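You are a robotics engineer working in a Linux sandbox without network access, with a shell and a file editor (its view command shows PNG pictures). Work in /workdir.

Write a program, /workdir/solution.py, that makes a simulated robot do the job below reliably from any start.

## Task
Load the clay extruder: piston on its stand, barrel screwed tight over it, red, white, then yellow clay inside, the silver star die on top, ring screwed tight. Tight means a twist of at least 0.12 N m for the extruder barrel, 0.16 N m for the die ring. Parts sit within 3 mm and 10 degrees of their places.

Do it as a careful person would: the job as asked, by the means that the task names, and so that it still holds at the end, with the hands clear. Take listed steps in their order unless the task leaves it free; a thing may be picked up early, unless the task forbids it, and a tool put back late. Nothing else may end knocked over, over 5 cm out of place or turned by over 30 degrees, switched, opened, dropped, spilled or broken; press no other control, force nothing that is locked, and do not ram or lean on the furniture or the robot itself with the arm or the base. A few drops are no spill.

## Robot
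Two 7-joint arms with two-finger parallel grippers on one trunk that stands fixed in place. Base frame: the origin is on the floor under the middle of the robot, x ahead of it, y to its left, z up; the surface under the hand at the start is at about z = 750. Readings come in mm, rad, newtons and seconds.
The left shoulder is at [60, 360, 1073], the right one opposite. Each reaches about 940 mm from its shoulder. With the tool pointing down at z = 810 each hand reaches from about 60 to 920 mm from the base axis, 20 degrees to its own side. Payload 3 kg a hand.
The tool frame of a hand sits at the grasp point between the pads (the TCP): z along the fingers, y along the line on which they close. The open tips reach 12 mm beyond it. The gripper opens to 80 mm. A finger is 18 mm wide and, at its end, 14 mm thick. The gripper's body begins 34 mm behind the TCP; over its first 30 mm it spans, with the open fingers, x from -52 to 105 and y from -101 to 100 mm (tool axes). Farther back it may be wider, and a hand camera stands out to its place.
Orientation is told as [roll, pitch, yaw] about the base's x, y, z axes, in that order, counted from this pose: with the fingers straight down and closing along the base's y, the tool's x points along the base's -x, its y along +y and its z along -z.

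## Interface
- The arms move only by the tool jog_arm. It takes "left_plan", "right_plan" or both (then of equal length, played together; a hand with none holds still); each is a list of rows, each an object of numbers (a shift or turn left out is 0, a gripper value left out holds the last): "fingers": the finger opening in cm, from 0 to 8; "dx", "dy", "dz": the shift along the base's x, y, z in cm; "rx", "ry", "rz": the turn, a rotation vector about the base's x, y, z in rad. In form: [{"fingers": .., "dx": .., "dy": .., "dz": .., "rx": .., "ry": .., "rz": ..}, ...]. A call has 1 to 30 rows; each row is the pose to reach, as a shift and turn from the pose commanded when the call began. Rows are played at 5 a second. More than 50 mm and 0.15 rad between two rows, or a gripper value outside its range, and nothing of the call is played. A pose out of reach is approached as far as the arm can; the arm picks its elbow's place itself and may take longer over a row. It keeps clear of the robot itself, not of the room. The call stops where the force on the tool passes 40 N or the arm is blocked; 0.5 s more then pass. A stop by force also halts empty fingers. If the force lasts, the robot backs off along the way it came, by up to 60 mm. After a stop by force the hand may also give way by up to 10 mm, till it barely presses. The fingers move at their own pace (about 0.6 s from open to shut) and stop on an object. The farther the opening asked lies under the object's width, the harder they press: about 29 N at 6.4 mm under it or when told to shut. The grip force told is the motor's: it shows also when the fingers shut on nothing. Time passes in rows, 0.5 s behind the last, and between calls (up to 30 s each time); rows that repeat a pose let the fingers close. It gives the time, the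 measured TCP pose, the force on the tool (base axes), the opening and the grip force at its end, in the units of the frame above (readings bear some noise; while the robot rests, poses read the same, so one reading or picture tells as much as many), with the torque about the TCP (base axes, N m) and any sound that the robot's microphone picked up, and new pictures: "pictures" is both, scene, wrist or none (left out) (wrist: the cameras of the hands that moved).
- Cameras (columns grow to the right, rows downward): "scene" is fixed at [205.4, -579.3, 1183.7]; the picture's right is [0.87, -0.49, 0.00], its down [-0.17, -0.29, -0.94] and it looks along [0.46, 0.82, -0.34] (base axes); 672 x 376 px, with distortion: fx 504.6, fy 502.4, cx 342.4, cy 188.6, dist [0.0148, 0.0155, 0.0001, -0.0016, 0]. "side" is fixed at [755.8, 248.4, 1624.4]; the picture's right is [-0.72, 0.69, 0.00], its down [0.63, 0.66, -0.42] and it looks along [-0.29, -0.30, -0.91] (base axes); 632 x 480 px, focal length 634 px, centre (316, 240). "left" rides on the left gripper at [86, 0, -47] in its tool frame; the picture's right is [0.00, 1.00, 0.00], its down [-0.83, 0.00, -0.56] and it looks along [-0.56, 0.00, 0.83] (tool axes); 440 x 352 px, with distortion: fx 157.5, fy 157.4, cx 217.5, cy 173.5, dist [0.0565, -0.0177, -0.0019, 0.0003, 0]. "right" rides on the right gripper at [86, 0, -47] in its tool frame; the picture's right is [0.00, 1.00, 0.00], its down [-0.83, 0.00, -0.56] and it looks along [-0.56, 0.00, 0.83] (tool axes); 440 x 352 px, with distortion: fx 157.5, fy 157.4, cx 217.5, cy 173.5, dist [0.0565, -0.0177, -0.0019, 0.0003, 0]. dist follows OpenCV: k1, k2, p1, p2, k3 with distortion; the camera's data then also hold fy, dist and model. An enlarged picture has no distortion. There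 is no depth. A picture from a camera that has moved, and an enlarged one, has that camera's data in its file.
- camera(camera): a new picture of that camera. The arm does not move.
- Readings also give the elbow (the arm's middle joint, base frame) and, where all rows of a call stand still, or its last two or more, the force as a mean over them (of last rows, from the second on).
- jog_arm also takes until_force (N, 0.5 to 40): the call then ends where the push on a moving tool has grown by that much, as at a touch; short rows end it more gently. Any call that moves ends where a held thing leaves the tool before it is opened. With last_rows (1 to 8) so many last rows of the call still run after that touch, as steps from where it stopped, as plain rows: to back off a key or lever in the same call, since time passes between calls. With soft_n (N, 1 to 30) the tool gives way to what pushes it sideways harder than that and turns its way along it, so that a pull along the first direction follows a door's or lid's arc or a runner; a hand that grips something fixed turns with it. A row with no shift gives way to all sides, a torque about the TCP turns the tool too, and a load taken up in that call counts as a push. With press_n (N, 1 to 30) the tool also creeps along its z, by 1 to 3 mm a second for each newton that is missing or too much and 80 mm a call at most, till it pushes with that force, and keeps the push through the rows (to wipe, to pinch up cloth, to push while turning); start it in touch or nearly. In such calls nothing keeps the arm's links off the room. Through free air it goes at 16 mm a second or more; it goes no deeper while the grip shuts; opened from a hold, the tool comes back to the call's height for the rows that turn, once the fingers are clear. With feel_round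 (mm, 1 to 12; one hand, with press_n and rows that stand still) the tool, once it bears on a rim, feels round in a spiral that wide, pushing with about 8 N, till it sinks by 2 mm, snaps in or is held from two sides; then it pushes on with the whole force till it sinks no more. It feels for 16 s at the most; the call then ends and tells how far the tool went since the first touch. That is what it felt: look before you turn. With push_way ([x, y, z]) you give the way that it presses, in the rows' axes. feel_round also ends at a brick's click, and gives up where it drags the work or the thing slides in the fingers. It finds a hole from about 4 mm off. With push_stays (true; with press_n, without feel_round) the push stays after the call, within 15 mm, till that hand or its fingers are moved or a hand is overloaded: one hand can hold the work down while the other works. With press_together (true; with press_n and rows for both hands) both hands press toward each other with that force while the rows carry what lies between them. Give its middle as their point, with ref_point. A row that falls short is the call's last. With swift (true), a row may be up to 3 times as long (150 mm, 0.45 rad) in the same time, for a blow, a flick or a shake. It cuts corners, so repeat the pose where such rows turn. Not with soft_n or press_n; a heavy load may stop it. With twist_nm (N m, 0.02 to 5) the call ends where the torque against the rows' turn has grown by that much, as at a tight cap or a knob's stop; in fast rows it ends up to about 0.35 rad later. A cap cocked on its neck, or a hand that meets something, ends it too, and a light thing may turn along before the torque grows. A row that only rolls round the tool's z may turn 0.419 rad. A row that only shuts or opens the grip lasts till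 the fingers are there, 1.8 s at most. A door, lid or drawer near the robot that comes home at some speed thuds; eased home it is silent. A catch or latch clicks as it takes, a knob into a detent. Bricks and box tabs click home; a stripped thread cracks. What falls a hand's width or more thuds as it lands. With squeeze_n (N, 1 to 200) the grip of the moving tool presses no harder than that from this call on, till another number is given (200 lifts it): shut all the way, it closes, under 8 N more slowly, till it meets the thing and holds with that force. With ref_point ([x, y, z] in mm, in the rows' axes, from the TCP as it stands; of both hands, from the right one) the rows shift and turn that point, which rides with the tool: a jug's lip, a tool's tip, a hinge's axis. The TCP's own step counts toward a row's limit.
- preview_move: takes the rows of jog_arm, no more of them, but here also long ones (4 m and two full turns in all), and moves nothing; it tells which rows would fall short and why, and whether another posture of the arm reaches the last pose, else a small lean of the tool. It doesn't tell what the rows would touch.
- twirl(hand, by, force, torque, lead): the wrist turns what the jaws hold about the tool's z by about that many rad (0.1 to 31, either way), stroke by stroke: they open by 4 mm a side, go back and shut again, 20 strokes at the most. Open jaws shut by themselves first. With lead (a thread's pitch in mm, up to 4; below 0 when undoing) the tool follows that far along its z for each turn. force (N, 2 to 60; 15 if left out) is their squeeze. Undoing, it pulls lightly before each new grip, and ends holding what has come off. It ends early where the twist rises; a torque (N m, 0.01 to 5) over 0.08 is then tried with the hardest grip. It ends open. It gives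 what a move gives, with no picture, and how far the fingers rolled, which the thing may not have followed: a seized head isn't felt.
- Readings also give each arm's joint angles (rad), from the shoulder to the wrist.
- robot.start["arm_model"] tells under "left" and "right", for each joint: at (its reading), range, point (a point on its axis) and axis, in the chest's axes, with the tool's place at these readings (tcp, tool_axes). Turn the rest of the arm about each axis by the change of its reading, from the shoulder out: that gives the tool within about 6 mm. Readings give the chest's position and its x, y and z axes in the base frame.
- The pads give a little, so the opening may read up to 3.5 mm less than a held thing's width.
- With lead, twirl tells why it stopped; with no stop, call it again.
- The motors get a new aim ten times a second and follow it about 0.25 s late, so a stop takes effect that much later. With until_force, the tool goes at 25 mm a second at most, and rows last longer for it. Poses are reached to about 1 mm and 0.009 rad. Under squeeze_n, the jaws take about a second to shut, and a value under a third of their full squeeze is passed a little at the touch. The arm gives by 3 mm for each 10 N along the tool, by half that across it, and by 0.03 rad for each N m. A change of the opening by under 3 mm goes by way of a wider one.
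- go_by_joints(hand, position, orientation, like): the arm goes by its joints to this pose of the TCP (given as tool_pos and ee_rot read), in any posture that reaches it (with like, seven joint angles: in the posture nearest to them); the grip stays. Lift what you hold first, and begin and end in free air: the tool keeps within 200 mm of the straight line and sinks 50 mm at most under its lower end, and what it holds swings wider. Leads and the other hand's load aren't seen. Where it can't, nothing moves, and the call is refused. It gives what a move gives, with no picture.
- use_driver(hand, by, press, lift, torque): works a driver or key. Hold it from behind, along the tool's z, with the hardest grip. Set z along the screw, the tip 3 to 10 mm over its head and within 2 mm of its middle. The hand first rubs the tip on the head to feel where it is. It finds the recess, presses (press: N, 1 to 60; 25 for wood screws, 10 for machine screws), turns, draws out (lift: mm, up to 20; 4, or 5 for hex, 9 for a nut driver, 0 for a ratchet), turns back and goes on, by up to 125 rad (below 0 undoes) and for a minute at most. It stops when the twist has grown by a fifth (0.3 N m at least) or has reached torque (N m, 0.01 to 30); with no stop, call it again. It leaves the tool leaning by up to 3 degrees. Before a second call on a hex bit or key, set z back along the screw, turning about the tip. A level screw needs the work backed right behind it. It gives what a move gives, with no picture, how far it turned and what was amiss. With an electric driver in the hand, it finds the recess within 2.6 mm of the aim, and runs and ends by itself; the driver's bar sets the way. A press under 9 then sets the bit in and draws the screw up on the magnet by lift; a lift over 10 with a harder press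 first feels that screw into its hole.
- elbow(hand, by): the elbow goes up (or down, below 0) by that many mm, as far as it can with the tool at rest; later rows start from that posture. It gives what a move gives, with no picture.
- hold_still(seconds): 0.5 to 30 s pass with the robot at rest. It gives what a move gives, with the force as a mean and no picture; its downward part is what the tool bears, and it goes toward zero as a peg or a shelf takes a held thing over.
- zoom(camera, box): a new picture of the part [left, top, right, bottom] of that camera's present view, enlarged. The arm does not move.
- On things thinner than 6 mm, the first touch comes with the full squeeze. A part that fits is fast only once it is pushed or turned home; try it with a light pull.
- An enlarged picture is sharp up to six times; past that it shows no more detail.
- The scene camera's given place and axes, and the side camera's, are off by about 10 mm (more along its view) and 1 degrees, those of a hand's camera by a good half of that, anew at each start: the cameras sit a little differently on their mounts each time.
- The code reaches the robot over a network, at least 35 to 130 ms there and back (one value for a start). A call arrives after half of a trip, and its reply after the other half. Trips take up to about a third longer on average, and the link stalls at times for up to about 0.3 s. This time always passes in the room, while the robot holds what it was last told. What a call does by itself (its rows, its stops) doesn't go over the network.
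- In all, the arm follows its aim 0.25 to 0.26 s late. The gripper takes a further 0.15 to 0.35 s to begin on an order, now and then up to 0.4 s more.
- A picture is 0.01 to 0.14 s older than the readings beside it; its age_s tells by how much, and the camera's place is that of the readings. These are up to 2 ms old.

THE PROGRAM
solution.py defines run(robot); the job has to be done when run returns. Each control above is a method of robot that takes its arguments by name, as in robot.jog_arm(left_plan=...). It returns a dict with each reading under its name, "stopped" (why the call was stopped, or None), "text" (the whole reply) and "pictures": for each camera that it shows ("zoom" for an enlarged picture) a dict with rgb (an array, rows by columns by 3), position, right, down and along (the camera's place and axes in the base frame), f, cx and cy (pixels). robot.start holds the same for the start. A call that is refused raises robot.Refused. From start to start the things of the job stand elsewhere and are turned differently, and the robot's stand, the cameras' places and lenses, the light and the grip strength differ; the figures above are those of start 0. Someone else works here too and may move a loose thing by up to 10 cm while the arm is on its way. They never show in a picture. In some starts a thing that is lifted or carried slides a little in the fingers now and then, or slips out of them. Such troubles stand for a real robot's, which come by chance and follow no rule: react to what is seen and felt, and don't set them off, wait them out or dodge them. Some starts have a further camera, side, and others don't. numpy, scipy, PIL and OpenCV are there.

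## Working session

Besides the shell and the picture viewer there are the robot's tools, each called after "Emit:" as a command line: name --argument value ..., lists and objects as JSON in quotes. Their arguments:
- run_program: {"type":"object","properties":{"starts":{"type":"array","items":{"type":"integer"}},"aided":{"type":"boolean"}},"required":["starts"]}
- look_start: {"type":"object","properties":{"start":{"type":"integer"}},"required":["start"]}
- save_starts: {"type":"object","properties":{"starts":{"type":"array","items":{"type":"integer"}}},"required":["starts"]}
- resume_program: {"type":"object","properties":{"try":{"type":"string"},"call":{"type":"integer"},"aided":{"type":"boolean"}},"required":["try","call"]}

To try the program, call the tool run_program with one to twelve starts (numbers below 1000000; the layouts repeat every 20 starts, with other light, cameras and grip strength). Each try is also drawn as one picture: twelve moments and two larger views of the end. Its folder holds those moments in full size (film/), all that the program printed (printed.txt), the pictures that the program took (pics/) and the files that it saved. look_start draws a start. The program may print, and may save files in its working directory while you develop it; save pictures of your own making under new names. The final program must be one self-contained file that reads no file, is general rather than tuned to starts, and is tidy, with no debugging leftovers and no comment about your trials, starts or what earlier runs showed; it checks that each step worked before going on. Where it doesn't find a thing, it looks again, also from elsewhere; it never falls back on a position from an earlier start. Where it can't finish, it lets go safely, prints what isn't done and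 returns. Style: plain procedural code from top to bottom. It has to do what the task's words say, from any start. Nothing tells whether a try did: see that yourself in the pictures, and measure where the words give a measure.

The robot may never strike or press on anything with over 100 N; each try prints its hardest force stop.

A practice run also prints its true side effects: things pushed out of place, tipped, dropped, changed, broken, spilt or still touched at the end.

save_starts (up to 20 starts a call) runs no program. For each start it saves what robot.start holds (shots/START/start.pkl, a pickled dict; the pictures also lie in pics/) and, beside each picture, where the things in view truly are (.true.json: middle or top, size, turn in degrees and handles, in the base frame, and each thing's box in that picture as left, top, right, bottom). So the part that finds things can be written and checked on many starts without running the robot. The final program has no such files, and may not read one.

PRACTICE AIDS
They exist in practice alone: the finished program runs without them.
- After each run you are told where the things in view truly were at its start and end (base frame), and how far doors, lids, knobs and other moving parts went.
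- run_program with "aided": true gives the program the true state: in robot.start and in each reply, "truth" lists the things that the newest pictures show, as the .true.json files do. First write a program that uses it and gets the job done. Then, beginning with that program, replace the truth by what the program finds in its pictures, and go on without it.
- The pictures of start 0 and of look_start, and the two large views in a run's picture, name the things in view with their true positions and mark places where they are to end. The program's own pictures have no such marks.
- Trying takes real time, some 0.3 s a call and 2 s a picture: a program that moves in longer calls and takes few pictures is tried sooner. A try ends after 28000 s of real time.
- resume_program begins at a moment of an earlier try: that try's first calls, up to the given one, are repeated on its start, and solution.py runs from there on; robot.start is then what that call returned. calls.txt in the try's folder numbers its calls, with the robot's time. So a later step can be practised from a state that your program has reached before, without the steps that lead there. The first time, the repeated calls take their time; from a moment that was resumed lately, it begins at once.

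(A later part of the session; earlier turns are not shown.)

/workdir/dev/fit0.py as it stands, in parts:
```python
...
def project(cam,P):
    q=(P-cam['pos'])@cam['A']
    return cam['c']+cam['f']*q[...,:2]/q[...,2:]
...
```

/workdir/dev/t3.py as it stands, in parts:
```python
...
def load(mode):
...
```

```bash
cd /workdir; ls; ls dev runs; cat dev/base.py; cat dev/fit0.py
```

```text
dev
pics
runs
shots
solution.py
start0
view
dev:
base.py
corr0.pkl
corr_avg.pkl
corr_camrot.pkl
corr_tcp.pkl
fit0.py
sheet.py
t1.py
t2.py
t3.py
t4.py

runs:
002_start0
003_start0
004_start0
005_start0
006_start0
007_start0
008_start0
009_start0
010_start0
011_start1
011_start10
011_start11
011_start12
011_start2
011_start3
011_start4
011_start5
011_start6
011_start7
011_start8
011_start9
import numpy as np, cv2, pickle
from scipy.spatial.transform import Rotation as Rot
np.set_printoptions(precision=2,suppress=True,linewidth=170)
S={}
R0=np.diag([-1.,1,-1])
AL=np.array([-0.5616,0,0.8274]); MOUNT=np.stack([[0,1,0],np.cross(AL,[0,1,0]),AL],1)
def init(robot): S.update(robot=robot,st=dict(robot.start),data=[])
def call(name,**kw):
    r=getattr(S['robot'],name)(**kw); S['st'].update({k:v for k,v in r.items() if k!='pictures'}); return r
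def pos(h): return np.array(S['st'][h+'_tool_pos'])
def rot(h): return Rot.from_euler('xyz',S['st'][h+'_ee_rot'])
def ori(yaw,pitch=0): return Rot.from_euler('z',yaw)*Rot.from_euler('y',pitch)
def shift(h,d,rv=(0,0,0),fingers=None,step=40.,rep=0,**kw):
    d=np.array(d,float); rv=np.array(rv,float)
    n=int(max(1,np.ceil(np.linalg.norm(d)/step),np.ceil(np.linalg.norm(rv)/0.14)))
    rows=[]
    for a in list(np.arange(1,n+1)/n)+[1.]*rep:
        r=dict(dx=d[0]*a/10,dy=d[1]*a/10,dz=d[2]*a/10,rx=rv[0]*a,ry=rv[1]*a,rz=rv[2]*a)
        if fingers is not None: r['fingers']=fingers/10
        rows.append({k:float(v) for k,v in r.items()})
    return call('jog_arm',**{h+'_plan':rows},**kw)
def goto(h,p,R=None,**kw):
    return shift(h,np.array(p)-pos(h),(0,0,0) if R is None else (R*rot(h).inv()).as_rotvec(),**kw)
def exact(h,p,R,tol=0.25,**kw):
    for i in range(4):
        goto(h,p,R,rep=3,**kw)
        e=pos(h)-p; print('    exact',e,(R*rot(h).inv()).as_rotvec()*1000)
        if np.hypot(*e[:2])<tol and abs(e[2])<0.7: break
def grip(h,w,**kw): return shift(h,(0,0,0),fingers=w,rep=1,**kw)
def show(h,tag='',r=None):
    st=S['st']
    print(tag,'t',st.get('time_s'),'pos',st[h+'_tool_pos'],'rot',st[h+'_ee_rot'],'F',st[h+'_force'],'M',st[h+'_moment'],'w',st[h+'_width'],st[h+'_finger_force'],'stopped',st['stopped'])
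    if r is not None:
        print('     |',' | '.join(l for l in r['text'].split('\n') if not l.startswith(('left_','right_','chest','time_s','left joints','right joints')) or l.startswith(h+'_mean')))
        print('     keys',[k for k in r if not k.startswith(('left','right','chest')) and k not in('text','truth','pictures','time_s','stopped')])
def truth(*names):
    for t in S['st'].get('truth',[]):
        if 'size' in t and any(n in t['name'] for n in names): print('   T',t['name'],t['centre'],t['yaw'],t['tilt'],t['foot_top_z'],{k:v for k,v in t.items() if k not in ('name','centre','yaw','tilt','foot_top_z','size','box')})
def look(h,P,size,name=''):
    R=rot(h).as_matrix()@R0; c=pos(h)+R@[85.7,0,-47.8]; q=(np.array(P)-c)@(R@MOUNT)
    x,y=q[:2]/q[2]; r2=x*x+y*y; g=1+0.0565*r2-0.0177*r2*r2
    u,v=217.5+157.5*x*g,173.5+157.5*y*g
    half=min(170,max(29,size/2*157.5*np.linalg.norm(q)/q[2]**2)); a=half*1.25
    u=np.clip(u,a,440-a); v=np.clip(v,half,352-half)
    z=call('zoom',camera=h,box=[int(u-a),int(v-half),int(u+a),int(v+half)])['pictures']['zoom']
    S['data'].append(dict(hand=h,name=name,pic=z,pos=pos(h),rot=S['st'][h+'_ee_rot'],P=P,width=S['st'][h+'_width']))
    return z
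def watch(P,size,cam='scene'):
    p=S['cams'][cam] if 'cams' in S else S['robot'].start['pictures'][cam]
    d=np.array(P)-p['position']; z=d@p['along']; H,W=p['rgb'].shape[:2]
    u=p['cx']+p['f']*(d@p['right'])/z; v=p['cy']+p['f']*(d@p['down'])/z; half=size/2*p['f']/z; a=half*W/H
    u=np.clip(u,a,W-a); v=np.clip(v,half,H-half)
    call('zoom',camera=cam,box=[int(u-a),int(v-half),int(u+a),int(v+half)])
def save(n): pickle.dump(S['data'],open(n,'wb'))
import time
def extra(r): return [l for l in r['text'].split('\n') if not l.startswith(('left','right','chest','time_s'))]
def roll(h,ang,step=0.4,rep=0,**kw):
    n=int(np.ceil(abs(ang)/step))
    return call('jog_arm',**{h+'_plan':[dict(rz=float(ang*a)) for a in list(np.arange(1,n+1)/n)+[1.]*rep]},**kw)
T0=time.time()
def wall(t=''): print('WALL',t,round(time.time()-T0,1),S['st']['time_s'])
import numpy as np, cv2, pickle
from scipy.spatial.transform import Rotation as Rot
from scipy.optimize import least_squares
from scipy.ndimage import map_coordinates

def cam_of(pic,corr):
    A=np.stack([pic['right'],pic['down'],pic['along']],1)
    A=Rot.from_matrix(A).as_matrix()
    return dict(pos=pic['position']+A@corr[:3],A=A@Rot.from_rotvec(corr[3:6]).as_matrix(),f=pic['f']*(1+(corr[6] if len(corr)>6 else 0)),c=np.array([pic['cx'],pic['cy']]))
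def project(cam,P):
    q=(P-cam['pos'])@cam['A']
    return cam['c']+cam['f']*q[...,:2]/q[...,2:]
def visible(P,eye,solids,eps=0.15):
    ok=np.ones(len(P),bool); d=eye-P
    for r,z0,z1 in solids:
        ta=(z0+eps-P[:,2])/d[:,2]; tb=(z1-eps-P[:,2])/d[:,2]
        lo=np.maximum(np.minimum(ta,tb),0); hi=np.minimum(np.maximum(ta,tb),1)
        t=np.clip(-(P[:,:2]*d[:,:2]).sum(1)/(d[:,:2]**2).sum(1),lo,hi)
        ok&=~((hi>lo)&(np.hypot(*(P[:,:2]+t[:,None]*d[:,:2]).T)<r-eps))
    return ok
def outline(shape,eye):
    Ps=[];Ts=[];Is=[]
    for i,(r,z) in enumerate(shape['rims']):
        a=np.linspace(0,2*np.pi,int(r*6),endpoint=False)
        Ps.append(np.stack([r*np.cos(a),r*np.sin(a),0*a+z],1));Ts.append(np.stack([-np.sin(a),np.cos(a),0*a],1));Is+=[i]*len(a)
    for j,(r,z0,z1) in enumerate(shape['sides']):
        D=np.hypot(*eye[:2])
        if D<r*1.3: continue
        for s in (1,-1):
            a=np.arctan2(eye[1],eye[0])+s*np.arccos(r/D)
            z=np.linspace(z0,z1,max(2,int((z1-z0)*0.7)))
            Ps.append(np.stack([0*z+r*np.cos(a),0*z+r*np.sin(a),z],1));Ts.append(np.tile([0,0,1.],(len(z),1)));Is+=[len(shape['rims'])+j]*len(z)
    P=np.vstack(Ps);T=np.vstack(Ts);I=np.array(Is)
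    ok=visible(P,eye,shape['solids'])
    return P[ok],T[ok],I[ok]
def grads(rgb):
    im=cv2.GaussianBlur(np.log(rgb.astype(np.float32)+20),(0,0),1.0)
    return cv2.Sobel(im,cv2.CV_32F,1,0,ksize=3)/8,cv2.Sobel(im,cv2.CV_32F,0,1,ksize=3)/8
def normals(cam,P,T):
    uv=project(cam,P); t=project(cam,P+T*0.1)-uv; t/=np.linalg.norm(t,axis=1)[:,None]
    return uv,np.stack([t[:,1],-t[:,0]],1)
def strength(G,uv,n):
    m=uv.astype(np.float32)
    gx=cv2.remap(G[0],m[...,0],m[...,1],cv2.INTER_LINEAR);gy=cv2.remap(G[1],m[...,0],m[...,1],cv2.INTER_LINEAR)
    return np.linalg.norm(gx*n[:,None,:1]+gy*n[:,None,1:],axis=-1)
def coarse(G,uv,n,R):
    g=np.arange(-R,R+1,1.5); S=np.stack(np.meshgrid(g,g),-1).reshape(-1,2)
    sc=np.tanh(strength(G,uv[:,None]+S[None],n)/0.08).mean(0)
    return S[sc.argmax()],sc.max()
def edges(G,uv,n,w):
    s=np.arange(-2*w,2*w+.1,0.5)
    g=strength(G,uv[:,None]+s[None,:,None]*n[:,None],n)
    pk=(g[:,1:-1]>=g[:,:-2])&(g[:,1:-1]>g[:,2:])
    sc=np.where(pk,g[:,1:-1]*np.exp(-0.5*(s[1:-1]/w)**2),0)
    k=sc.argmax(1)+1; i=np.arange(len(k))
    # centroid of the peak
    a,b,c=g[i,np.maximum(k-2,0)],g[i,k],g[i,np.minimum(k+2,len(s)-1)]
    off=s[k]+np.clip(0.5*(a-c)/np.minimum(a-2*b+c,-1e-6),-.5,.5)
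    return uv+off[:,None]*n, np.tanh(sc.max(1)/0.06)
def draw(rgb,uv,k=2,col=(255,0,255)):
    im=cv2.resize(rgb[:,:,::-1],None,fx=k,fy=k,interpolation=cv2.INTER_CUBIC)
    for u in uv: cv2.circle(im,tuple(np.round(((u+.5)*k-.5)*16).astype(int)),14,col,-1,cv2.LINE_AA,4)
    return im
def sheet(ims,out,cols):
    ims=list(ims)
    while len(ims)%cols: ims.append(ims[0]*0)
    cv2.imwrite(out,np.vstack([np.hstack(ims[i:i+cols]) for i in range(0,len(ims),cols)]))

def bundle(views,shape,C,corr,free_shape=False,hands=('right','left'),prior=True,its=(('c',60),5,3,2,1.5,1.5),fit_corr=True,fscale=False):
    """views: list of dict(hand,pic,G,obj); C: dict obj->pos"""
    objs=sorted(C); shape={k:[list(x) for x in v] for k,v in shape.items()}
    for it in its:
        obs=[]
        for v in views:
            cam=cam_of(v['pic'],corr[v['hand']]); c=C[v['obj']]
            P,T,I=outline(shape,cam['pos']-c); uv,n=normals(cam,P+c,T)
            if isinstance(it,tuple):
                s,sc=coarse(v['G'],uv,n,it[1]); tgt,w=edges(v['G'],uv+s,n,3)
            else: tgt,w=edges(v['G'],uv,n,it)
            obs.append((P,I,n,tgt,w))
        nr=len(shape['rims']); ns=len(shape['sides'])
        fs=free_shape and not isinstance(it,tuple)
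        def unpack(x):
            cc={h:corr[h]+(x[7*i:7*i+7]*[1,1,1,.01,.01,.01,.001*fscale] if fit_corr else 0) for i,h in enumerate(hands)}
            o=7*len(hands)
            CC={k:C[k]+x[o+3*i:o+3*i+3] for i,k in enumerate(objs)}
            return cc,CC,x[o+3*len(objs):].reshape(-1,2)*fs
        def res(x,parts=False):
            cc,CC,ds=unpack(x); out=[]
            for v,(P,I,n,tgt,w) in zip(views,obs):
                Q=P.copy(); rr=np.hypot(P[:,0],P[:,1]); Q[:,:2]*=((rr+ds[I,0])/rr)[:,None]; Q[:,2]+=ds[I,1]
                e=((project(cam_of(v['pic'],cc[v['hand']]),Q+CC[v['obj']])-tgt)*n).sum(1)
                out.append((e,w) if parts else e*w)
            if parts: return out
            return np.concatenate(out+[x*0.02,[ds[0,1]*100]])
        x=least_squares(res,np.zeros(7*len(hands)+3*len(objs)+2*(nr+ns)),loss='cauchy',f_scale=2.0 if isinstance(it,tuple) else 0.6,max_nfev=12).x
        R=res(x,True)
        corr,C,ds=unpack(x)
        for i in range(nr): shape['rims'][i][0]+=ds[i,0]; shape['rims'][i][1]+=ds[i,1]
        for j in range(ns): shape['sides'][j][0]+=ds[nr+j,0]
    return shape,C,corr,R,obs
```

```bash
cd /workdir; cat /tmp/all.txt | head -60; cat dev/t3.py; cat dev/sheet.py
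```

```text
0 [539.6, 274.8, 1116.1] [565.7, -210.7, 1097.0] [-0.0, -0.1, 1073.1] ['scene', 'right', 'left', 'side']
     clay slug [594.0, -111.0, 767.0] [21.0, 21.0, 16.0] -56.0 [759.0, 775.0]
     clay slug [601.0, 109.0, 767.0] [21.0, 21.0, 16.0] -100.0 [759.0, 775.0]
     clay slug [664.0, 182.0, 767.0] [21.0, 21.0, 16.0] -147.0 [759.0, 775.0]
     clay work board [670.0, 20.0, 754.0] [400.0, 180.0, 9.0] -90.0 [750.0, 759.0]
     die ring [599.0, 188.0, 766.0] [36.0, 36.0, 14.0] -43.0 [759.0, 773.0]
     extruder barrel [597.0, 32.0, 798.0] [30.0, 30.0, 79.0] -24.0 [759.0, 838.0]
     extruder stand [705.0, 20.0, 809.0] [110.0, 90.0, 101.0] -90.0 [759.0, 860.0]
     notebook [615.0, 385.0, 756.0] [155.0, 210.0, 13.0] 7.0 [750.0, 763.0]
     piston [739.0, 104.0, 766.0] [22.0, 22.0, 14.0] 81.0 [759.0, 773.0]
     square die [635.0, -148.0, 770.0] [26.0, 26.0, 22.0] -90.0 [759.0, 781.0]
     star die [698.0, -138.0, 770.0] [26.0, 26.0, 22.0] -134.0 [759.0, 781.0]
1 [520.9, 121.4, 1052.1] [506.9, -225.4, 1047.7] [-0.1, -0.1, 1073.0] ['scene', 'right', 'left', 'side']
     clay slug [592.0, -124.0, 767.0] [21.0, 21.0, 16.0] -20.0 [759.0, 775.0]
     clay slug [606.0, 15.0, 767.0] [21.0, 21.0, 16.0] -6.0 [759.0, 775.0]
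     clay slug [658.0, -124.0, 767.0] [21.0, 21.0, 16.0] -112.0 [759.0, 775.0]
     clay work board [670.0, -30.0, 754.0] [400.0, 180.0, 9.0] -90.0 [750.0, 759.0]
     die ring [744.0, 96.0, 766.0] [36.0, 36.0, 14.0] -4.0 [759.0, 773.0]
     extruder barrel [666.0, 84.0, 798.0] [30.0, 30.0, 79.0] 104.0 [759.0, 838.0]
     extruder stand [705.0, -30.0, 809.0] [110.0, 90.0, 101.0] -90.0 [759.0, 860.0]
     notebook [615.0, 335.0, 756.0] [155.0, 210.0, 13.0] 7.0 [750.0, 763.0]
     piston [605.0, -49.0, 766.0] [22.0, 22.0, 14.0] -86.0 [759.0, 773.0]
     square die [635.0, -198.0, 770.0] [26.0, 26.0, 22.0] -90.0 [759.0, 781.0]
     star die [678.0, -174.0, 770.0] [26.0, 26.0, 22.0] -72.0 [759.0, 781.0]
2 [568.6, 220.1, 1029.8] [505.9, -146.3, 1030.0] [0.0, 0.0, 1072.9] ['scene', 'right', 'left', 'side']
     baking tile [850.0, 400.0, 753.0] [150.0, 150.0, 7.0] -87.0 [750.0, 757.0]
     clay slug [610.0, 23.0, 767.0] [21.0, 21.0, 16.0] -144.0 [759.0, 775.0]
     clay slug [676.0, 139.0, 767.0] [21.0, 21.0, 16.0] -142.0 [759.0, 775.0]
     clay slug [720.0, -151.0, 767.0] [21.0, 21.0, 16.0] -83.0 [759.0, 775.0]
     clay work board [670.0, 20.0, 754.0] [400.0, 180.0, 9.0] -90.0 [750.0, 759.0]
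     die ring [609.0, 87.0, 766.0] [36.0, 36.0, 14.0] 12.0 [759.0, 773.0]
     extruder barrel [723.0, 131.0, 798.0] [30.0, 30.0, 79.0] -112.0 [759.0, 838.0]
     extruder stand [705.0, 20.0, 809.0] [110.0, 90.0, 101.0] -90.0 [759.0, 860.0]
     notebook [615.0, 385.0, 756.0] [155.0, 210.0, 13.0] 7.0 [750.0, 763.0]
     piston [593.0, 148.0, 766.0] [22.0, 22.0, 14.0] 100.0 [759.0, 773.0]
     square die [635.0, -148.0, 770.0] [26.0, 26.0, 22.0] -90.0 [759.0, 781.0]
     star die [621.0, -83.0, 770.0] [26.0, 26.0, 22.0] -16.0 [759.0, 781.0]
     unbaked clay toadstool [850.0, 400.0, 782.0] [45.0, 45.0, 49.0] -70.0 [757.0, 806.0]
3 [630.7, 261.7, 1042.6] [651.2, -216.5, 1025.5] [0.0, 0.1, 1073.1] ['scene', 'right', 'left', 'side']
     clay slug [617.0, -11.0, 767.0] [21.0, 21.0, 16.0] -164.0 [759.0, 775.0]
     clay slug [622.0, -70.0, 767.0] [21.0, 21.0, 16.0] 131.0 [759.0, 775.0]
     clay slug [694.0, -71.0, 767.0] [21.0, 21.0, 16.0] -12.0 [759.0, 775.0]
     clay work board [670.0, 20.0, 754.0] [400.0, 180.0, 9.0] -90.0 [750.0, 759.0]
     die ring [668.0, 118.0, 766.0] [36.0, 36.0, 14.0] 73.0 [759.0, 773.0]
     digital scale [848.0, -373.0, 762.0] [145.0, 185.0, 25.0] -92.0 [750.0, 775.0]
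     extruder barrel [734.0, 170.0, 798.0] [30.0, 30.0, 79.0] 36.0 [759.0, 838.0]
     extruder stand [705.0, 20.0, 809.0] [110.0, 90.0, 101.0] -90.0 [759.0, 860.0]
     notebook [615.0, 385.0, 756.0] [155.0, 210.0, 13.0] 7.0 [750.0, 763.0]
     piston [606.0, 47.0, 766.0] [22.0, 22.0, 14.0] 68.0 [759.0, 773.0]
     square die [635.0, -148.0, 770.0] [26.0, 26.0, 22.0] -90.0 [759.0, 781.0]
     star die [727.0, -128.0, 770.0] [26.0, 26.0, 22.0] -158.0 [759.0, 781.0]
     unbaked clay toadstool [850.0, 400.0, 782.0] [45.0, 45.0, 49.0] -70.0 [757.0, 806.0]
4 [466.9, 217.2, 1080.8] [479.1, -256.8, 1075.6] [-0.0, -0.0, 1073.0] ['scene', 'right', 'left', 'side']
     clay slug [603.0, -45.0, 767.0] [21.0, 21.0, 16.0] 32.0 [759.0, 775.0]
     clay slug [621.0, 39.0, 767.0] [21.0, 21.0, 16.0] -145.0 [759.0, 775.0]
     clay slug [632.0, -3.0, 767.0] [21.0, 21.0, 16.0] 18.0 [759.0, 775.0]
     clay work board [670.0, 20.0, 754.0] [400.0, 180.0, 9.0] -90.0 [750.0, 759.0]
     die ring [670.0, 188.0, 766.0] [36.0, 36.0, 14.0] -90.0 [759.0, 773.0]
     extruder barrel [604.0, 103.0, 798.0] [30.0, 30.0, 79.0] -85.0 [759.0, 838.0]
     extruder stand [705.0, 20.0, 809.0] [110.0, 90.0, 101.0] -90.0 [759.0, 860.0]
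from fit0 import *
np.set_printoptions(precision=3,suppress=True,linewidth=150)
R0=np.diag([-1.,1,-1])
al=np.array([-0.5616,0,0.8274]); M=np.stack([[0,1,0],np.cross(al,[0,1,0]),al],1)
def load(mode):
    D=pickle.load(open('../runs/004_start0/calib0.pkl','rb'))
    for d in D:
        d['G']=grads(d['pic']['rgb']); p=d['pic']
        R=Rot.from_euler('xyz',d['rot']).as_matrix()@R0
        A=Rot.from_matrix(np.stack([p['right'],p['down'],p['along']],1)).as_matrix()
        Rc=A@M.T
        if mode=='tcp': pass
        if mode=='camrot': R=Rc
        if mode=='avg': R=Rot.from_matrix([R,Rc]).mean().as_matrix()
        if mode!='told':
            p['position']=d['pos']+R@[85.7,0,-47.8]; p['right'],p['down'],p['along']=(R@M).T
    return D
if __name__=='__main__':
  for mode in ('tcp','camrot','avg'):
    V=[d for d in load(mode) if d['name']=='stand']
    for v in V: v['obj']=v['hand']
    shape=dict(rims=[(16.5,0),(16.5,-18.5),(11,0),(11,7)],sides=[(16.5,-18,-1),(11,1,6.5)],solids=[(16.2,-18.2,0),(10.7,0,7.2),(3,8,16)])
    C={h:np.array([700,20,844.]) for h in ('right','left')}
    corr={h:np.zeros(7) for h in C}
    sh,C,corr,R,obs=bundle(V,shape,C,corr,True,its=(('c',60),('c',12),5,3,2,1.5,1.5))
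    print(mode,np.array(sh['rims']).tolist(),C,corr)
    print(np.mean([np.median(np.abs(e[w>.5])) for e,w in R]))
    for v,(e,w),o in zip(V,R,obs):
        n=o[2]; ww=w/(1+(e/1.0)**2); print(np.linalg.lstsq(n*ww[:,None],e*ww,rcond=None)[0].round(1),end='')
    print()
    pickle.dump(corr,open(f'corr_{mode}.pkl','wb'))
import sys,cv2,numpy as np,os
def sheet(files,out,cols=3,w=None):
    ims=[cv2.imread(f) for f in files]
    if w: ims=[cv2.resize(i,(w,int(i.shape[0]*w/i.shape[1])),interpolation=cv2.INTER_AREA if w<i.shape[1] else cv2.INTER_CUBIC) for i in ims]
    H=max(i.shape[0] for i in ims);W=max(i.shape[1] for i in ims)
    rows=(len(ims)+cols-1)//cols
    S=np.zeros((rows*H,cols*W,3),np.uint8)
    for k,(i,f) in enumerate(zip(ims,files)):
        i=i.copy(); cv2.putText(i,os.path.basename(f)[:-4],(3,14),0,0.5,(0,0,255),1)
        S[k//cols*H:k//cols*H+i.shape[0],k%cols*W:k%cols*W+i.shape[1]]=i
    cv2.imwrite(out,S)
if __name__=='__main__':
    sheet(sys.argv[4:],sys.argv[1],int(sys.argv[2]),int(sys.argv[3]))
```

```bash
cd /workdir; python3 - <<'E'
import pickle,cv2,numpy as np
ims=[]
for s in (1,2,3):
    D=pickle.load(open(f'runs/011_start{s}/survey.pkl','rb'))
    for d in D[1:]:
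        print(s,d['hand'],d['name'],d['pos'],d['rot'],d['pic']['rgb'].shape,{k:v for k,v in d['pic'].items() if k not in('rgb',)})
        im=d['pic']['rgb'][:,:,::-1]
        ims.append(cv2.resize(im,(440,352)))
while len(ims)%4: ims.append(ims[0]*0)
cv2.imwrite('view/sv.png',np.vstack([np.hstack(ims[i:i+4]) for i in range(0,len(ims),4)]))
E
```

```text
1 left survey [719.5 106.7 989.1] [0.0, 0.0, 0.0] (351, 440, 3) {'position': array([ 633.6,  106.6, 1037. ]), 'right': array([-8.e-04,  1.e+00,  3.e-04]), 'down': array([8.263e-01, 5.000e-04, 5.632e-01]), 'along': array([ 5.632e-01,  6.000e-04, -8.263e-01]), 'f': 368.6, 'cx': 288.1, 'cy': 357.0, 'age_s': 0.048}
1 left survey far [719.5 106.7 989.1] [0.0, 0.0, 0.0] (351, 440, 3) {'position': array([ 633.6,  106.7, 1037.1]), 'right': array([-6.e-04,  1.e+00,  2.e-04]), 'down': array([8.262e-01, 5.000e-04, 5.635e-01]), 'along': array([ 5.635e-01,  5.000e-04, -8.262e-01]), 'f': 231.8, 'cx': 317.3, 'cy': 251.1, 'age_s': 0.022}
1 right survey [ 720.1 -164.7  989.1] [0.0, 0.0, 0.0] (351, 440, 3) {'position': array([ 634.2, -165.6, 1036.7]), 'right': array([-7.e-04,  1.e+00,  1.e-04]), 'down': array([8.263e-01, 6.000e-04, 5.633e-01]), 'along': array([ 5.633e-01,  5.000e-04, -8.263e-01]), 'f': 366.7, 'cx': 157.8, 'cy': 357.2, 'age_s': 0.046}
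1 right survey far [ 720.1 -164.7  989.1] [0.0, 0.0, 0.0] (351, 440, 3) {'position': array([ 634.1, -165.6, 1036.8]), 'right': array([-8.e-04,  1.e+00,  1.e-04]), 'down': array([8.263e-01, 6.000e-04, 5.633e-01]), 'along': array([ 5.633e-01,  5.000e-04, -8.263e-01]), 'f': 231.2, 'cx': 115.9, 'cy': 251.5, 'age_s': 0.039}
2 left survey [722.4 156.6 989.5] [0.0, 0.0, 0.0] (351, 440, 3) {'position': array([ 636.1,  156.5, 1037.6]), 'right': array([ 2.4e-03,  1.0e+00, -5.0e-04]), 'down': array([ 0.8268, -0.0018,  0.5625]), 'along': array([ 0.5625, -0.0019, -0.8268]), 'f': 364.8, 'cx': 287.3, 'cy': 359.4, 'age_s': 0.02}
2 left survey far [722.4 156.6 989.5] [0.0, 0.0, 0.0] (351, 440, 3) {'position': array([ 636.5,  156.4, 1037.8]), 'right': array([ 2.4e-03,  1.0e+00, -7.0e-04]), 'down': array([ 0.8265, -0.0016,  0.563 ]), 'along': array([ 0.563 , -0.002 , -0.8265]), 'f': 230.0, 'cx': 314.4, 'cy': 249.2, 'age_s': 0.03}
2 right survey [ 720.1 -116.7  989.4] [0.0, 0.0, 0.0] (351, 440, 3) {'position': array([ 635. , -116.5, 1037.2]), 'right': array([ 2.3e-03,  1.0e+00, -8.0e-04]), 'down': array([ 0.8265, -0.0014,  0.5629]), 'along': array([ 0.5629, -0.002 , -0.8265]), 'f': 368.7, 'cx': 154.1, 'cy': 358.1, 'age_s': 0.04}
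2 right survey far [ 720.1 -116.7  989.4] [0.0, 0.0, 0.0] (351, 440, 3) {'position': array([ 635. , -116.5, 1037.2]), 'right': array([ 2.4e-03,  1.0e+00, -7.0e-04]), 'down': array([ 0.8265, -0.0015,  0.563 ]), 'along': array([ 0.563 , -0.002 , -0.8265]), 'f': 230.4, 'cx': 117.0, 'cy': 251.3, 'age_s': 0.017}
3 left survey [717.3 153.7 992.4] [0.0, 0.0, 0.0] (351, 440, 3) {'position': array([ 631.5,  153.8, 1040.6]), 'right': array([6.e-04, 1.e+00, 3.e-04]), 'down': array([ 8.269e-01, -7.000e-04,  5.624e-01]), 'along': array([ 5.624e-01, -1.000e-04, -8.269e-01]), 'f': 376.0, 'cx': 282.6, 'cy': 357.4, 'age_s': 0.029}
3 left survey far [717.3 153.7 992.4] [0.0, 0.0, 0.0] (351, 440, 3) {'position': array([ 631.4,  153.8, 1040.7]), 'right': array([5.e-04, 1.e+00, 2.e-04]), 'down': array([ 8.267e-01, -6.000e-04,  5.625e-01]), 'along': array([ 5.625e-01, -1.000e-04, -8.267e-01]), 'f': 238.6, 'cx': 326.0, 'cy': 258.6, 'age_s': 0.037}
3 right survey [ 716.7 -114.6  991.2] [0.0, 0.0, 0.0] (351, 440, 3) {'position': array([ 630.2, -114.1, 1038.3]), 'right': array([6.e-04, 1.e+00, 7.e-04]), 'down': array([ 0.8268, -0.0009,  0.5625]), 'along': array([ 5.625e-01,  2.000e-04, -8.268e-01]), 'f': 376.2, 'cx': 157.2, 'cy': 356.3, 'age_s': 0.024}
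3 right survey far [ 716.7 -114.6  991.2] [0.0, 0.0, 0.0] (351, 440, 3) {'position': array([ 630.2, -114.1, 1038.3]), 'right': array([6.e-04, 1.e+00, 7.e-04]), 'down': array([ 0.8268, -0.0009,  0.5625]), 'along': array([ 5.625e-01,  2.000e-04, -8.268e-01]), 'f': 236.5, 'cx': 108.5, 'cy': 257.7, 'age_s': 0.041}
```

View /workdir/view/sv.png

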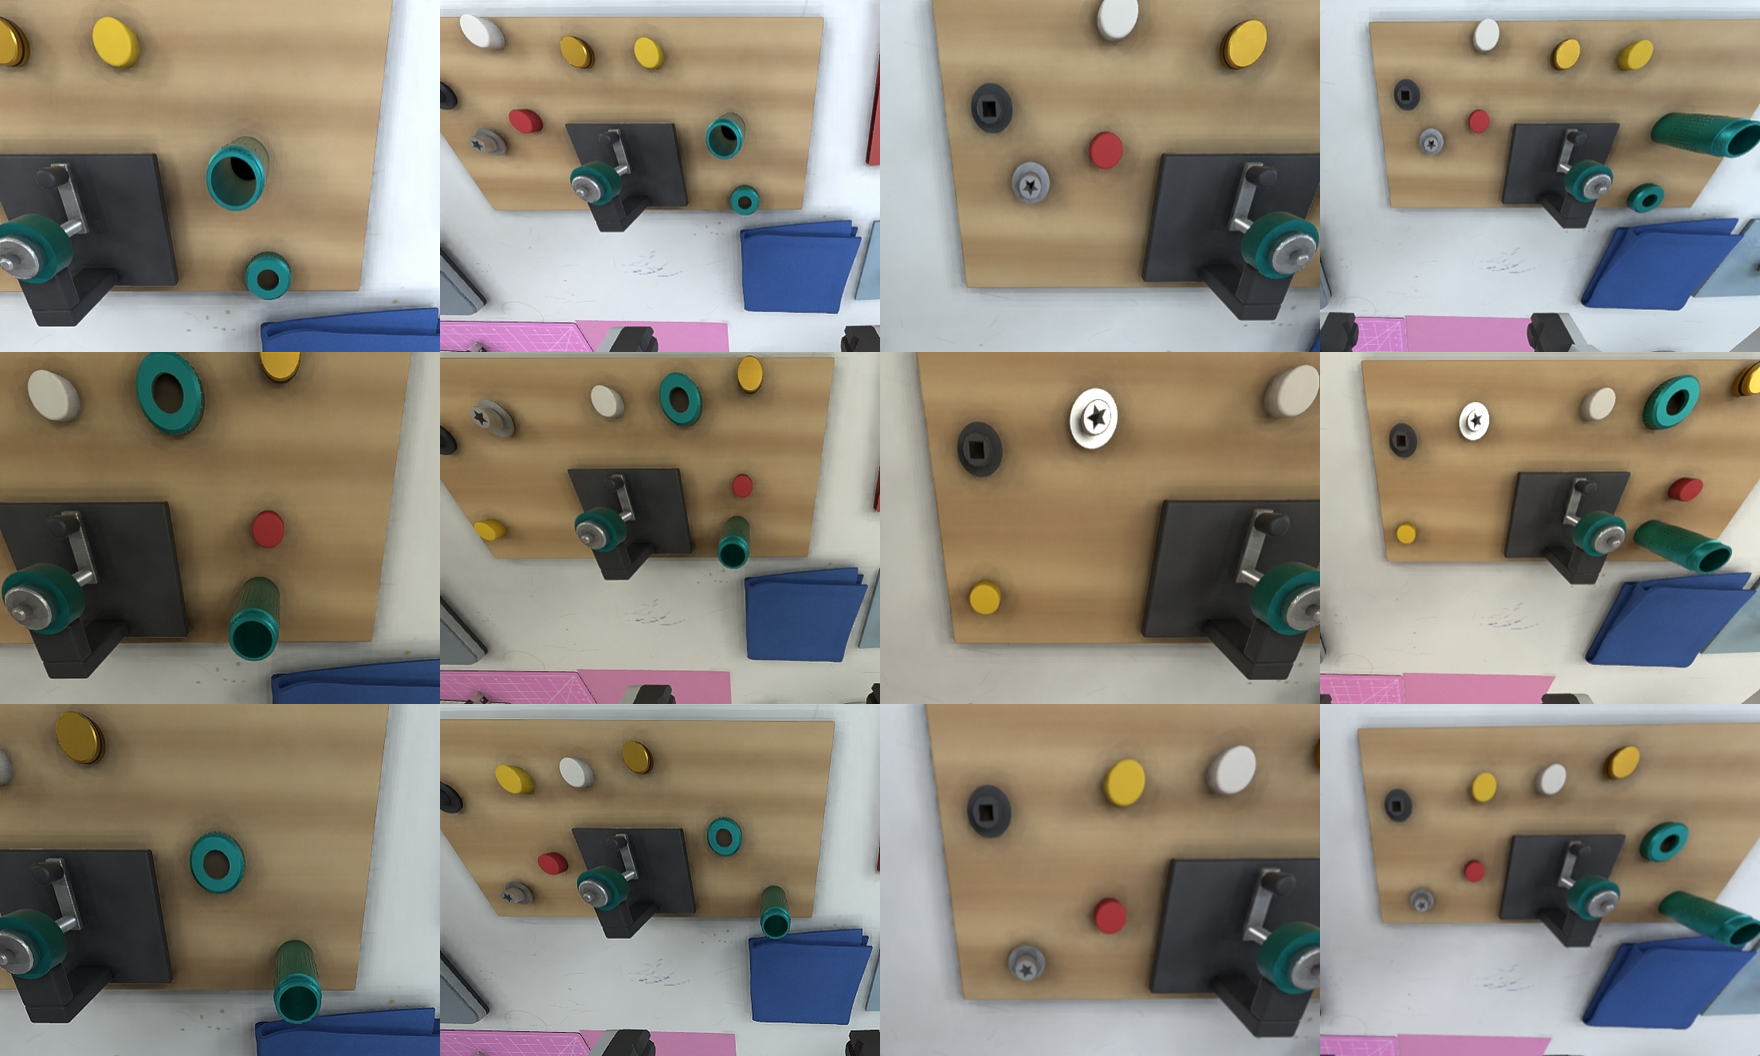

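```bash
cd /workdir; python3 - <<'E'
import pickle,cv2,numpy as np
ims=[]
D=pickle.load(open(f'runs/011_start6/survey.pkl','rb'))
for d in D[1:]:
    if d['name'].startswith('hand'):
        print({k:v for k,v in d.items() if k!='pic'},{k:v for k,v in d['pic'].items() if k not in('rgb',)})
        im=d['pic']['rgb'][:,:,::-1]
        ims.append(cv2.resize(im,None,fx=1.4,fy=1.4))
cv2.imwrite('view/sv.png',np.hstack(ims))
E
tail -30 solution.py; ls runs/011_start6 runs/011_start6/film
```

```text
{'hand': 'right', 'name': 'hand', 'pos': array([ 599.6, -229. , 1011.6]), 'rot': [0.0, -0.899, 1.574], 'P': array([ 600.1,  101.9, 1089.5]), 'width': 80.1} {'position': array([ 599.3, -320.2,  974. ]), 'right': array([-1.    , -0.0041,  0.0018]), 'down': array([0.0016, 0.0733, 0.9973]), 'along': array([-0.0043,  0.9973, -0.0733]), 'f': 420.4, 'cx': 222.6, 'cy': 30.7, 'age_s': 0.021}
{'hand': 'right', 'name': 'hand', 'pos': array([ 599.7, -228.9, 1011.6]), 'rot': [0.004, -0.899, 1.571], 'P': array([ 600.3,  101.1, 1090.9]), 'width': 80.1} {'position': array([ 599.3, -320.1,  974.1]), 'right': array([-1.    , -0.0036,  0.0024]), 'down': array([0.0022, 0.0735, 0.9973]), 'along': array([-0.0038,  0.9973, -0.0735]), 'f': 418.6, 'cx': 223.8, 'cy': 28.7, 'age_s': 0.038}
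{'hand': 'right', 'name': 'hand', 'pos': array([ 599.7, -228.9, 1011.6]), 'rot': [0.004, -0.899, 1.571], 'P': array([ 599.4,  100.3, 1090.1]), 'width': 80.1} {'position': array([ 599.3, -320. ,  974.1]), 'right': array([-1.    , -0.0036,  0.0024]), 'down': array([0.0022, 0.0736, 0.9973]), 'along': array([-0.0038,  0.9973, -0.0736]), 'f': 418.6, 'cx': 221.3, 'cy': 28.7, 'age_s': 0.029}
    n=int(np.ceil(abs(ang)/step))
    return call('jog_arm',**{h+'_plan':[dict(rz=float(ang*a)) for a in list(np.arange(1,n+1)/n)+[1.]*rep]},**kw)
T0=time.time()
def wall(t=''): print('WALL',t,round(time.time()-T0,1),S['st']['time_s'])

def both(pl,pr,Rl=None,Rr=None):
    plans={}
    D={h:(np.array(p)-pos(h),np.zeros(3) if R is None else (R*rot(h).inv()).as_rotvec()) for h,p,R in (('left',pl,Rl),('right',pr,Rr))}
    n=int(max(max(np.ceil(np.linalg.norm(d)/45),np.ceil(np.linalg.norm(rv)/0.14)) for d,rv in D.values()))
    for h,(d,rv) in D.items():
        plans[h+'_plan']=[{k:float(v) for k,v in dict(dx=d[0]*a/10,dy=d[1]*a/10,dz=d[2]*a/10,rx=rv[0]*a,ry=rv[1]*a,rz=rv[2]*a).items()} for a in list(np.arange(1,n+1)/n)+[1.]]
    return call('jog_arm',**plans)
def run(robot):
    init(robot)
    T=[t for t in robot.start['truth'] if 'size' in t]
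    S['data'].append(T)
    y=[t for t in T if t['name']=='extruder stand'][0]['centre'][1]
    both([720,y+135,990],[720,y-135,990])
    for h,s in (('left',1),('right',-1)):
        look(h,[670,y+s*90,759],215,'survey')
        look(h,[670,y-s*20,759],300,'survey far')
    if y==-80:
        both([600,100,1000],[600,-230,1010],ori(0),ori(np.pi/2,-0.9)); show('left'); show('right')
        look('right',pos('left')+[0,0,90],330,'hand')
        shift('left',[0,0,0],[0,0,-np.pi/2],rep=1); show('left')
        look('right',pos('left')+[0,0,90],330,'hand')
        shift('left',[0,0,0],[0,0,np.pi*0.9],rep=1); show('left')
        look('right',pos('left')+[0,0,90],330,'hand')
    wall()
    save('survey.pkl')
runs/011_start6:
calls.txt
film
film.png
pics
printed.txt
solution.py
survey.pkl

runs/011_start6/film:
00_0s.png
01_0s.png
02_6s.png
03_6s.png
04_6s.png
05_6s.png
06_15s.png
07_15s.png
08_15s.png
09_15s.png
10_15s.png
11_15s.png
```

View /workdir/view/sv.png

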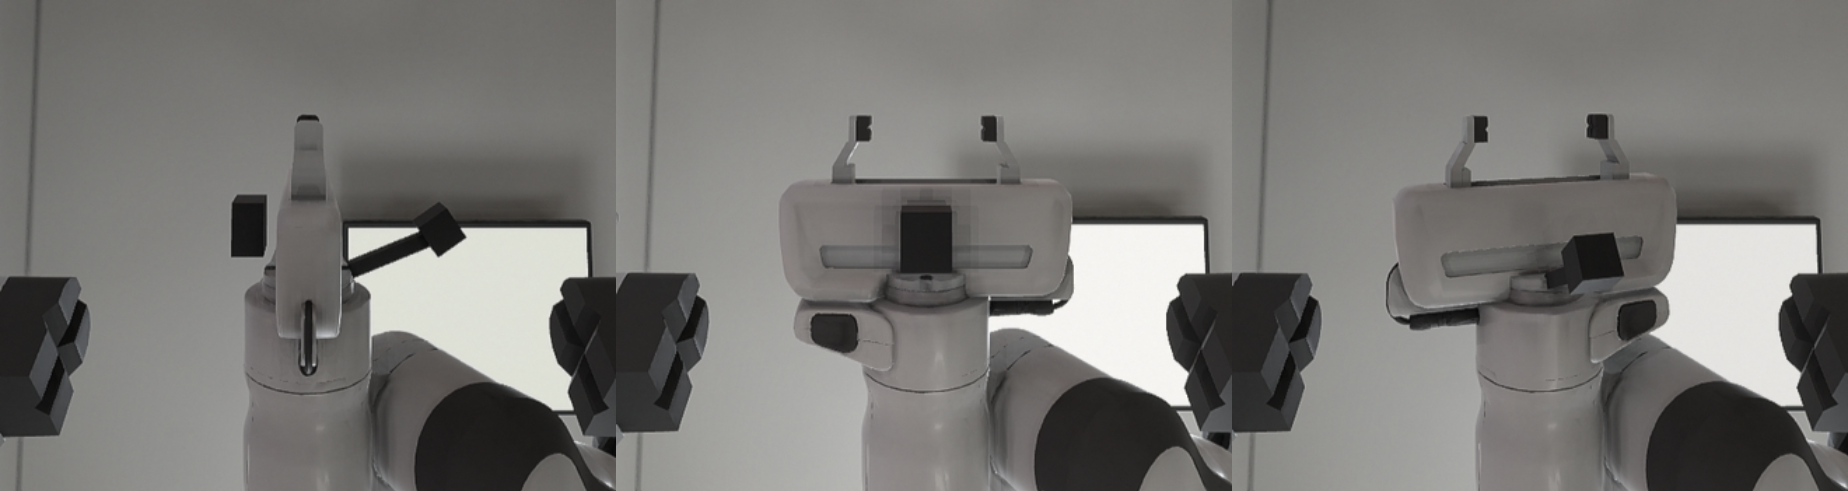

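```bash
cd /workdir; python3 - <<'E'
import pickle,cv2,numpy as np
import sys; sys.path.insert(0,'dev')
from fit0 import *
ims=[]
def boxpts(x0,x1,y0,y1,z0,z1):
    c=np.array([[x,y,z] for x in(x0,x1) for y in (y0,y1) for z in (z0,z1)],float)
    E=[(i,j) for i in range(8) for j in range(i) if (c[i]!=c[j]).sum()==1]
    return np.vstack([np.linspace(c[i],c[j],12) for i,j in E])
for s in (0,2):
  st=pickle.load(open(f'shots/{s}/start.pkl','rb'))
  for cam in ('scene','side'):
    p=st['pictures'][cam]; A=np.stack([p['right'],p['down'],p['along']],1)
    c=dict(pos=np.array(p['position']),A=A,f=p['f'],c=np.array([p['cx'],p['cy']]))
    u=project(c,np.array([700,20,805.])); h=int(80*p['f']/np.linalg.norm(c['pos']-[700,20,805]))
    print(s,cam,p['position'],u,h)
    im=p['rgb'][int(u[1])-h:int(u[1])+h,int(u[0])-h:int(u[0])+h,::-1]
    ims.append(cv2.resize(im,(440,440),interpolation=cv2.INTER_CUBIC))
cv2.imwrite('view/sv.png',np.hstack(ims))
E
ls runs/009_start0/pics | head -50; ls runs/006_start0/pics | head -40
```

```text
0 scene [ 205.4 -579.3 1183.7] [423.06486319 246.74175551] 46
0 side [ 755.8  248.4 1624.4] [226.29292359 358.93083633] 59
2 scene [ 267.6  703.2 1147.5] [261.97638352 233.69129648] 45
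2 side [ 696.6  -57.3 1683.5] [367.93133262 360.78246874] 56
063_scene.json
063_scene.png
074_zoom.json
074_zoom.png
084_zoom.json
084_zoom.png
088_zoom.json
088_zoom.png
089_side.json
089_side.png
099_zoom.json
099_zoom.png
104_zoom.json
104_zoom.png
105_side.json
105_side.png
117_zoom.json
117_zoom.png
121_zoom.json
121_zoom.png
122_side.json
122_side.png
132_zoom.json
132_zoom.png
133_zoom.json
133_zoom.png
135_zoom.json
135_zoom.png
139_zoom.json
139_zoom.png
149_zoom.json
149_zoom.png
150_zoom.json
150_zoom.png
153_zoom.json
153_zoom.png
000_left.json
000_left.png
000_right.json
000_right.png
000_scene.json
000_scene.png
000_side.json
000_side.png
011_zoom.json
011_zoom.png
018_zoom.json
018_zoom.png
019_zoom.json
019_zoom.png
022_zoom.json
022_zoom.png
024_zoom.json
024_zoom.png
028_zoom.json
028_zoom.png
039_zoom.json
039_zoom.png
046_zoom.json
046_zoom.png
047_zoom.json
047_zoom.png
050_zoom.json
050_zoom.png
052_zoom.json
052_zoom.png
055_zoom.json
055_zoom.png
058_zoom.json
058_zoom.png
061_zoom.json
061_zoom.png
```

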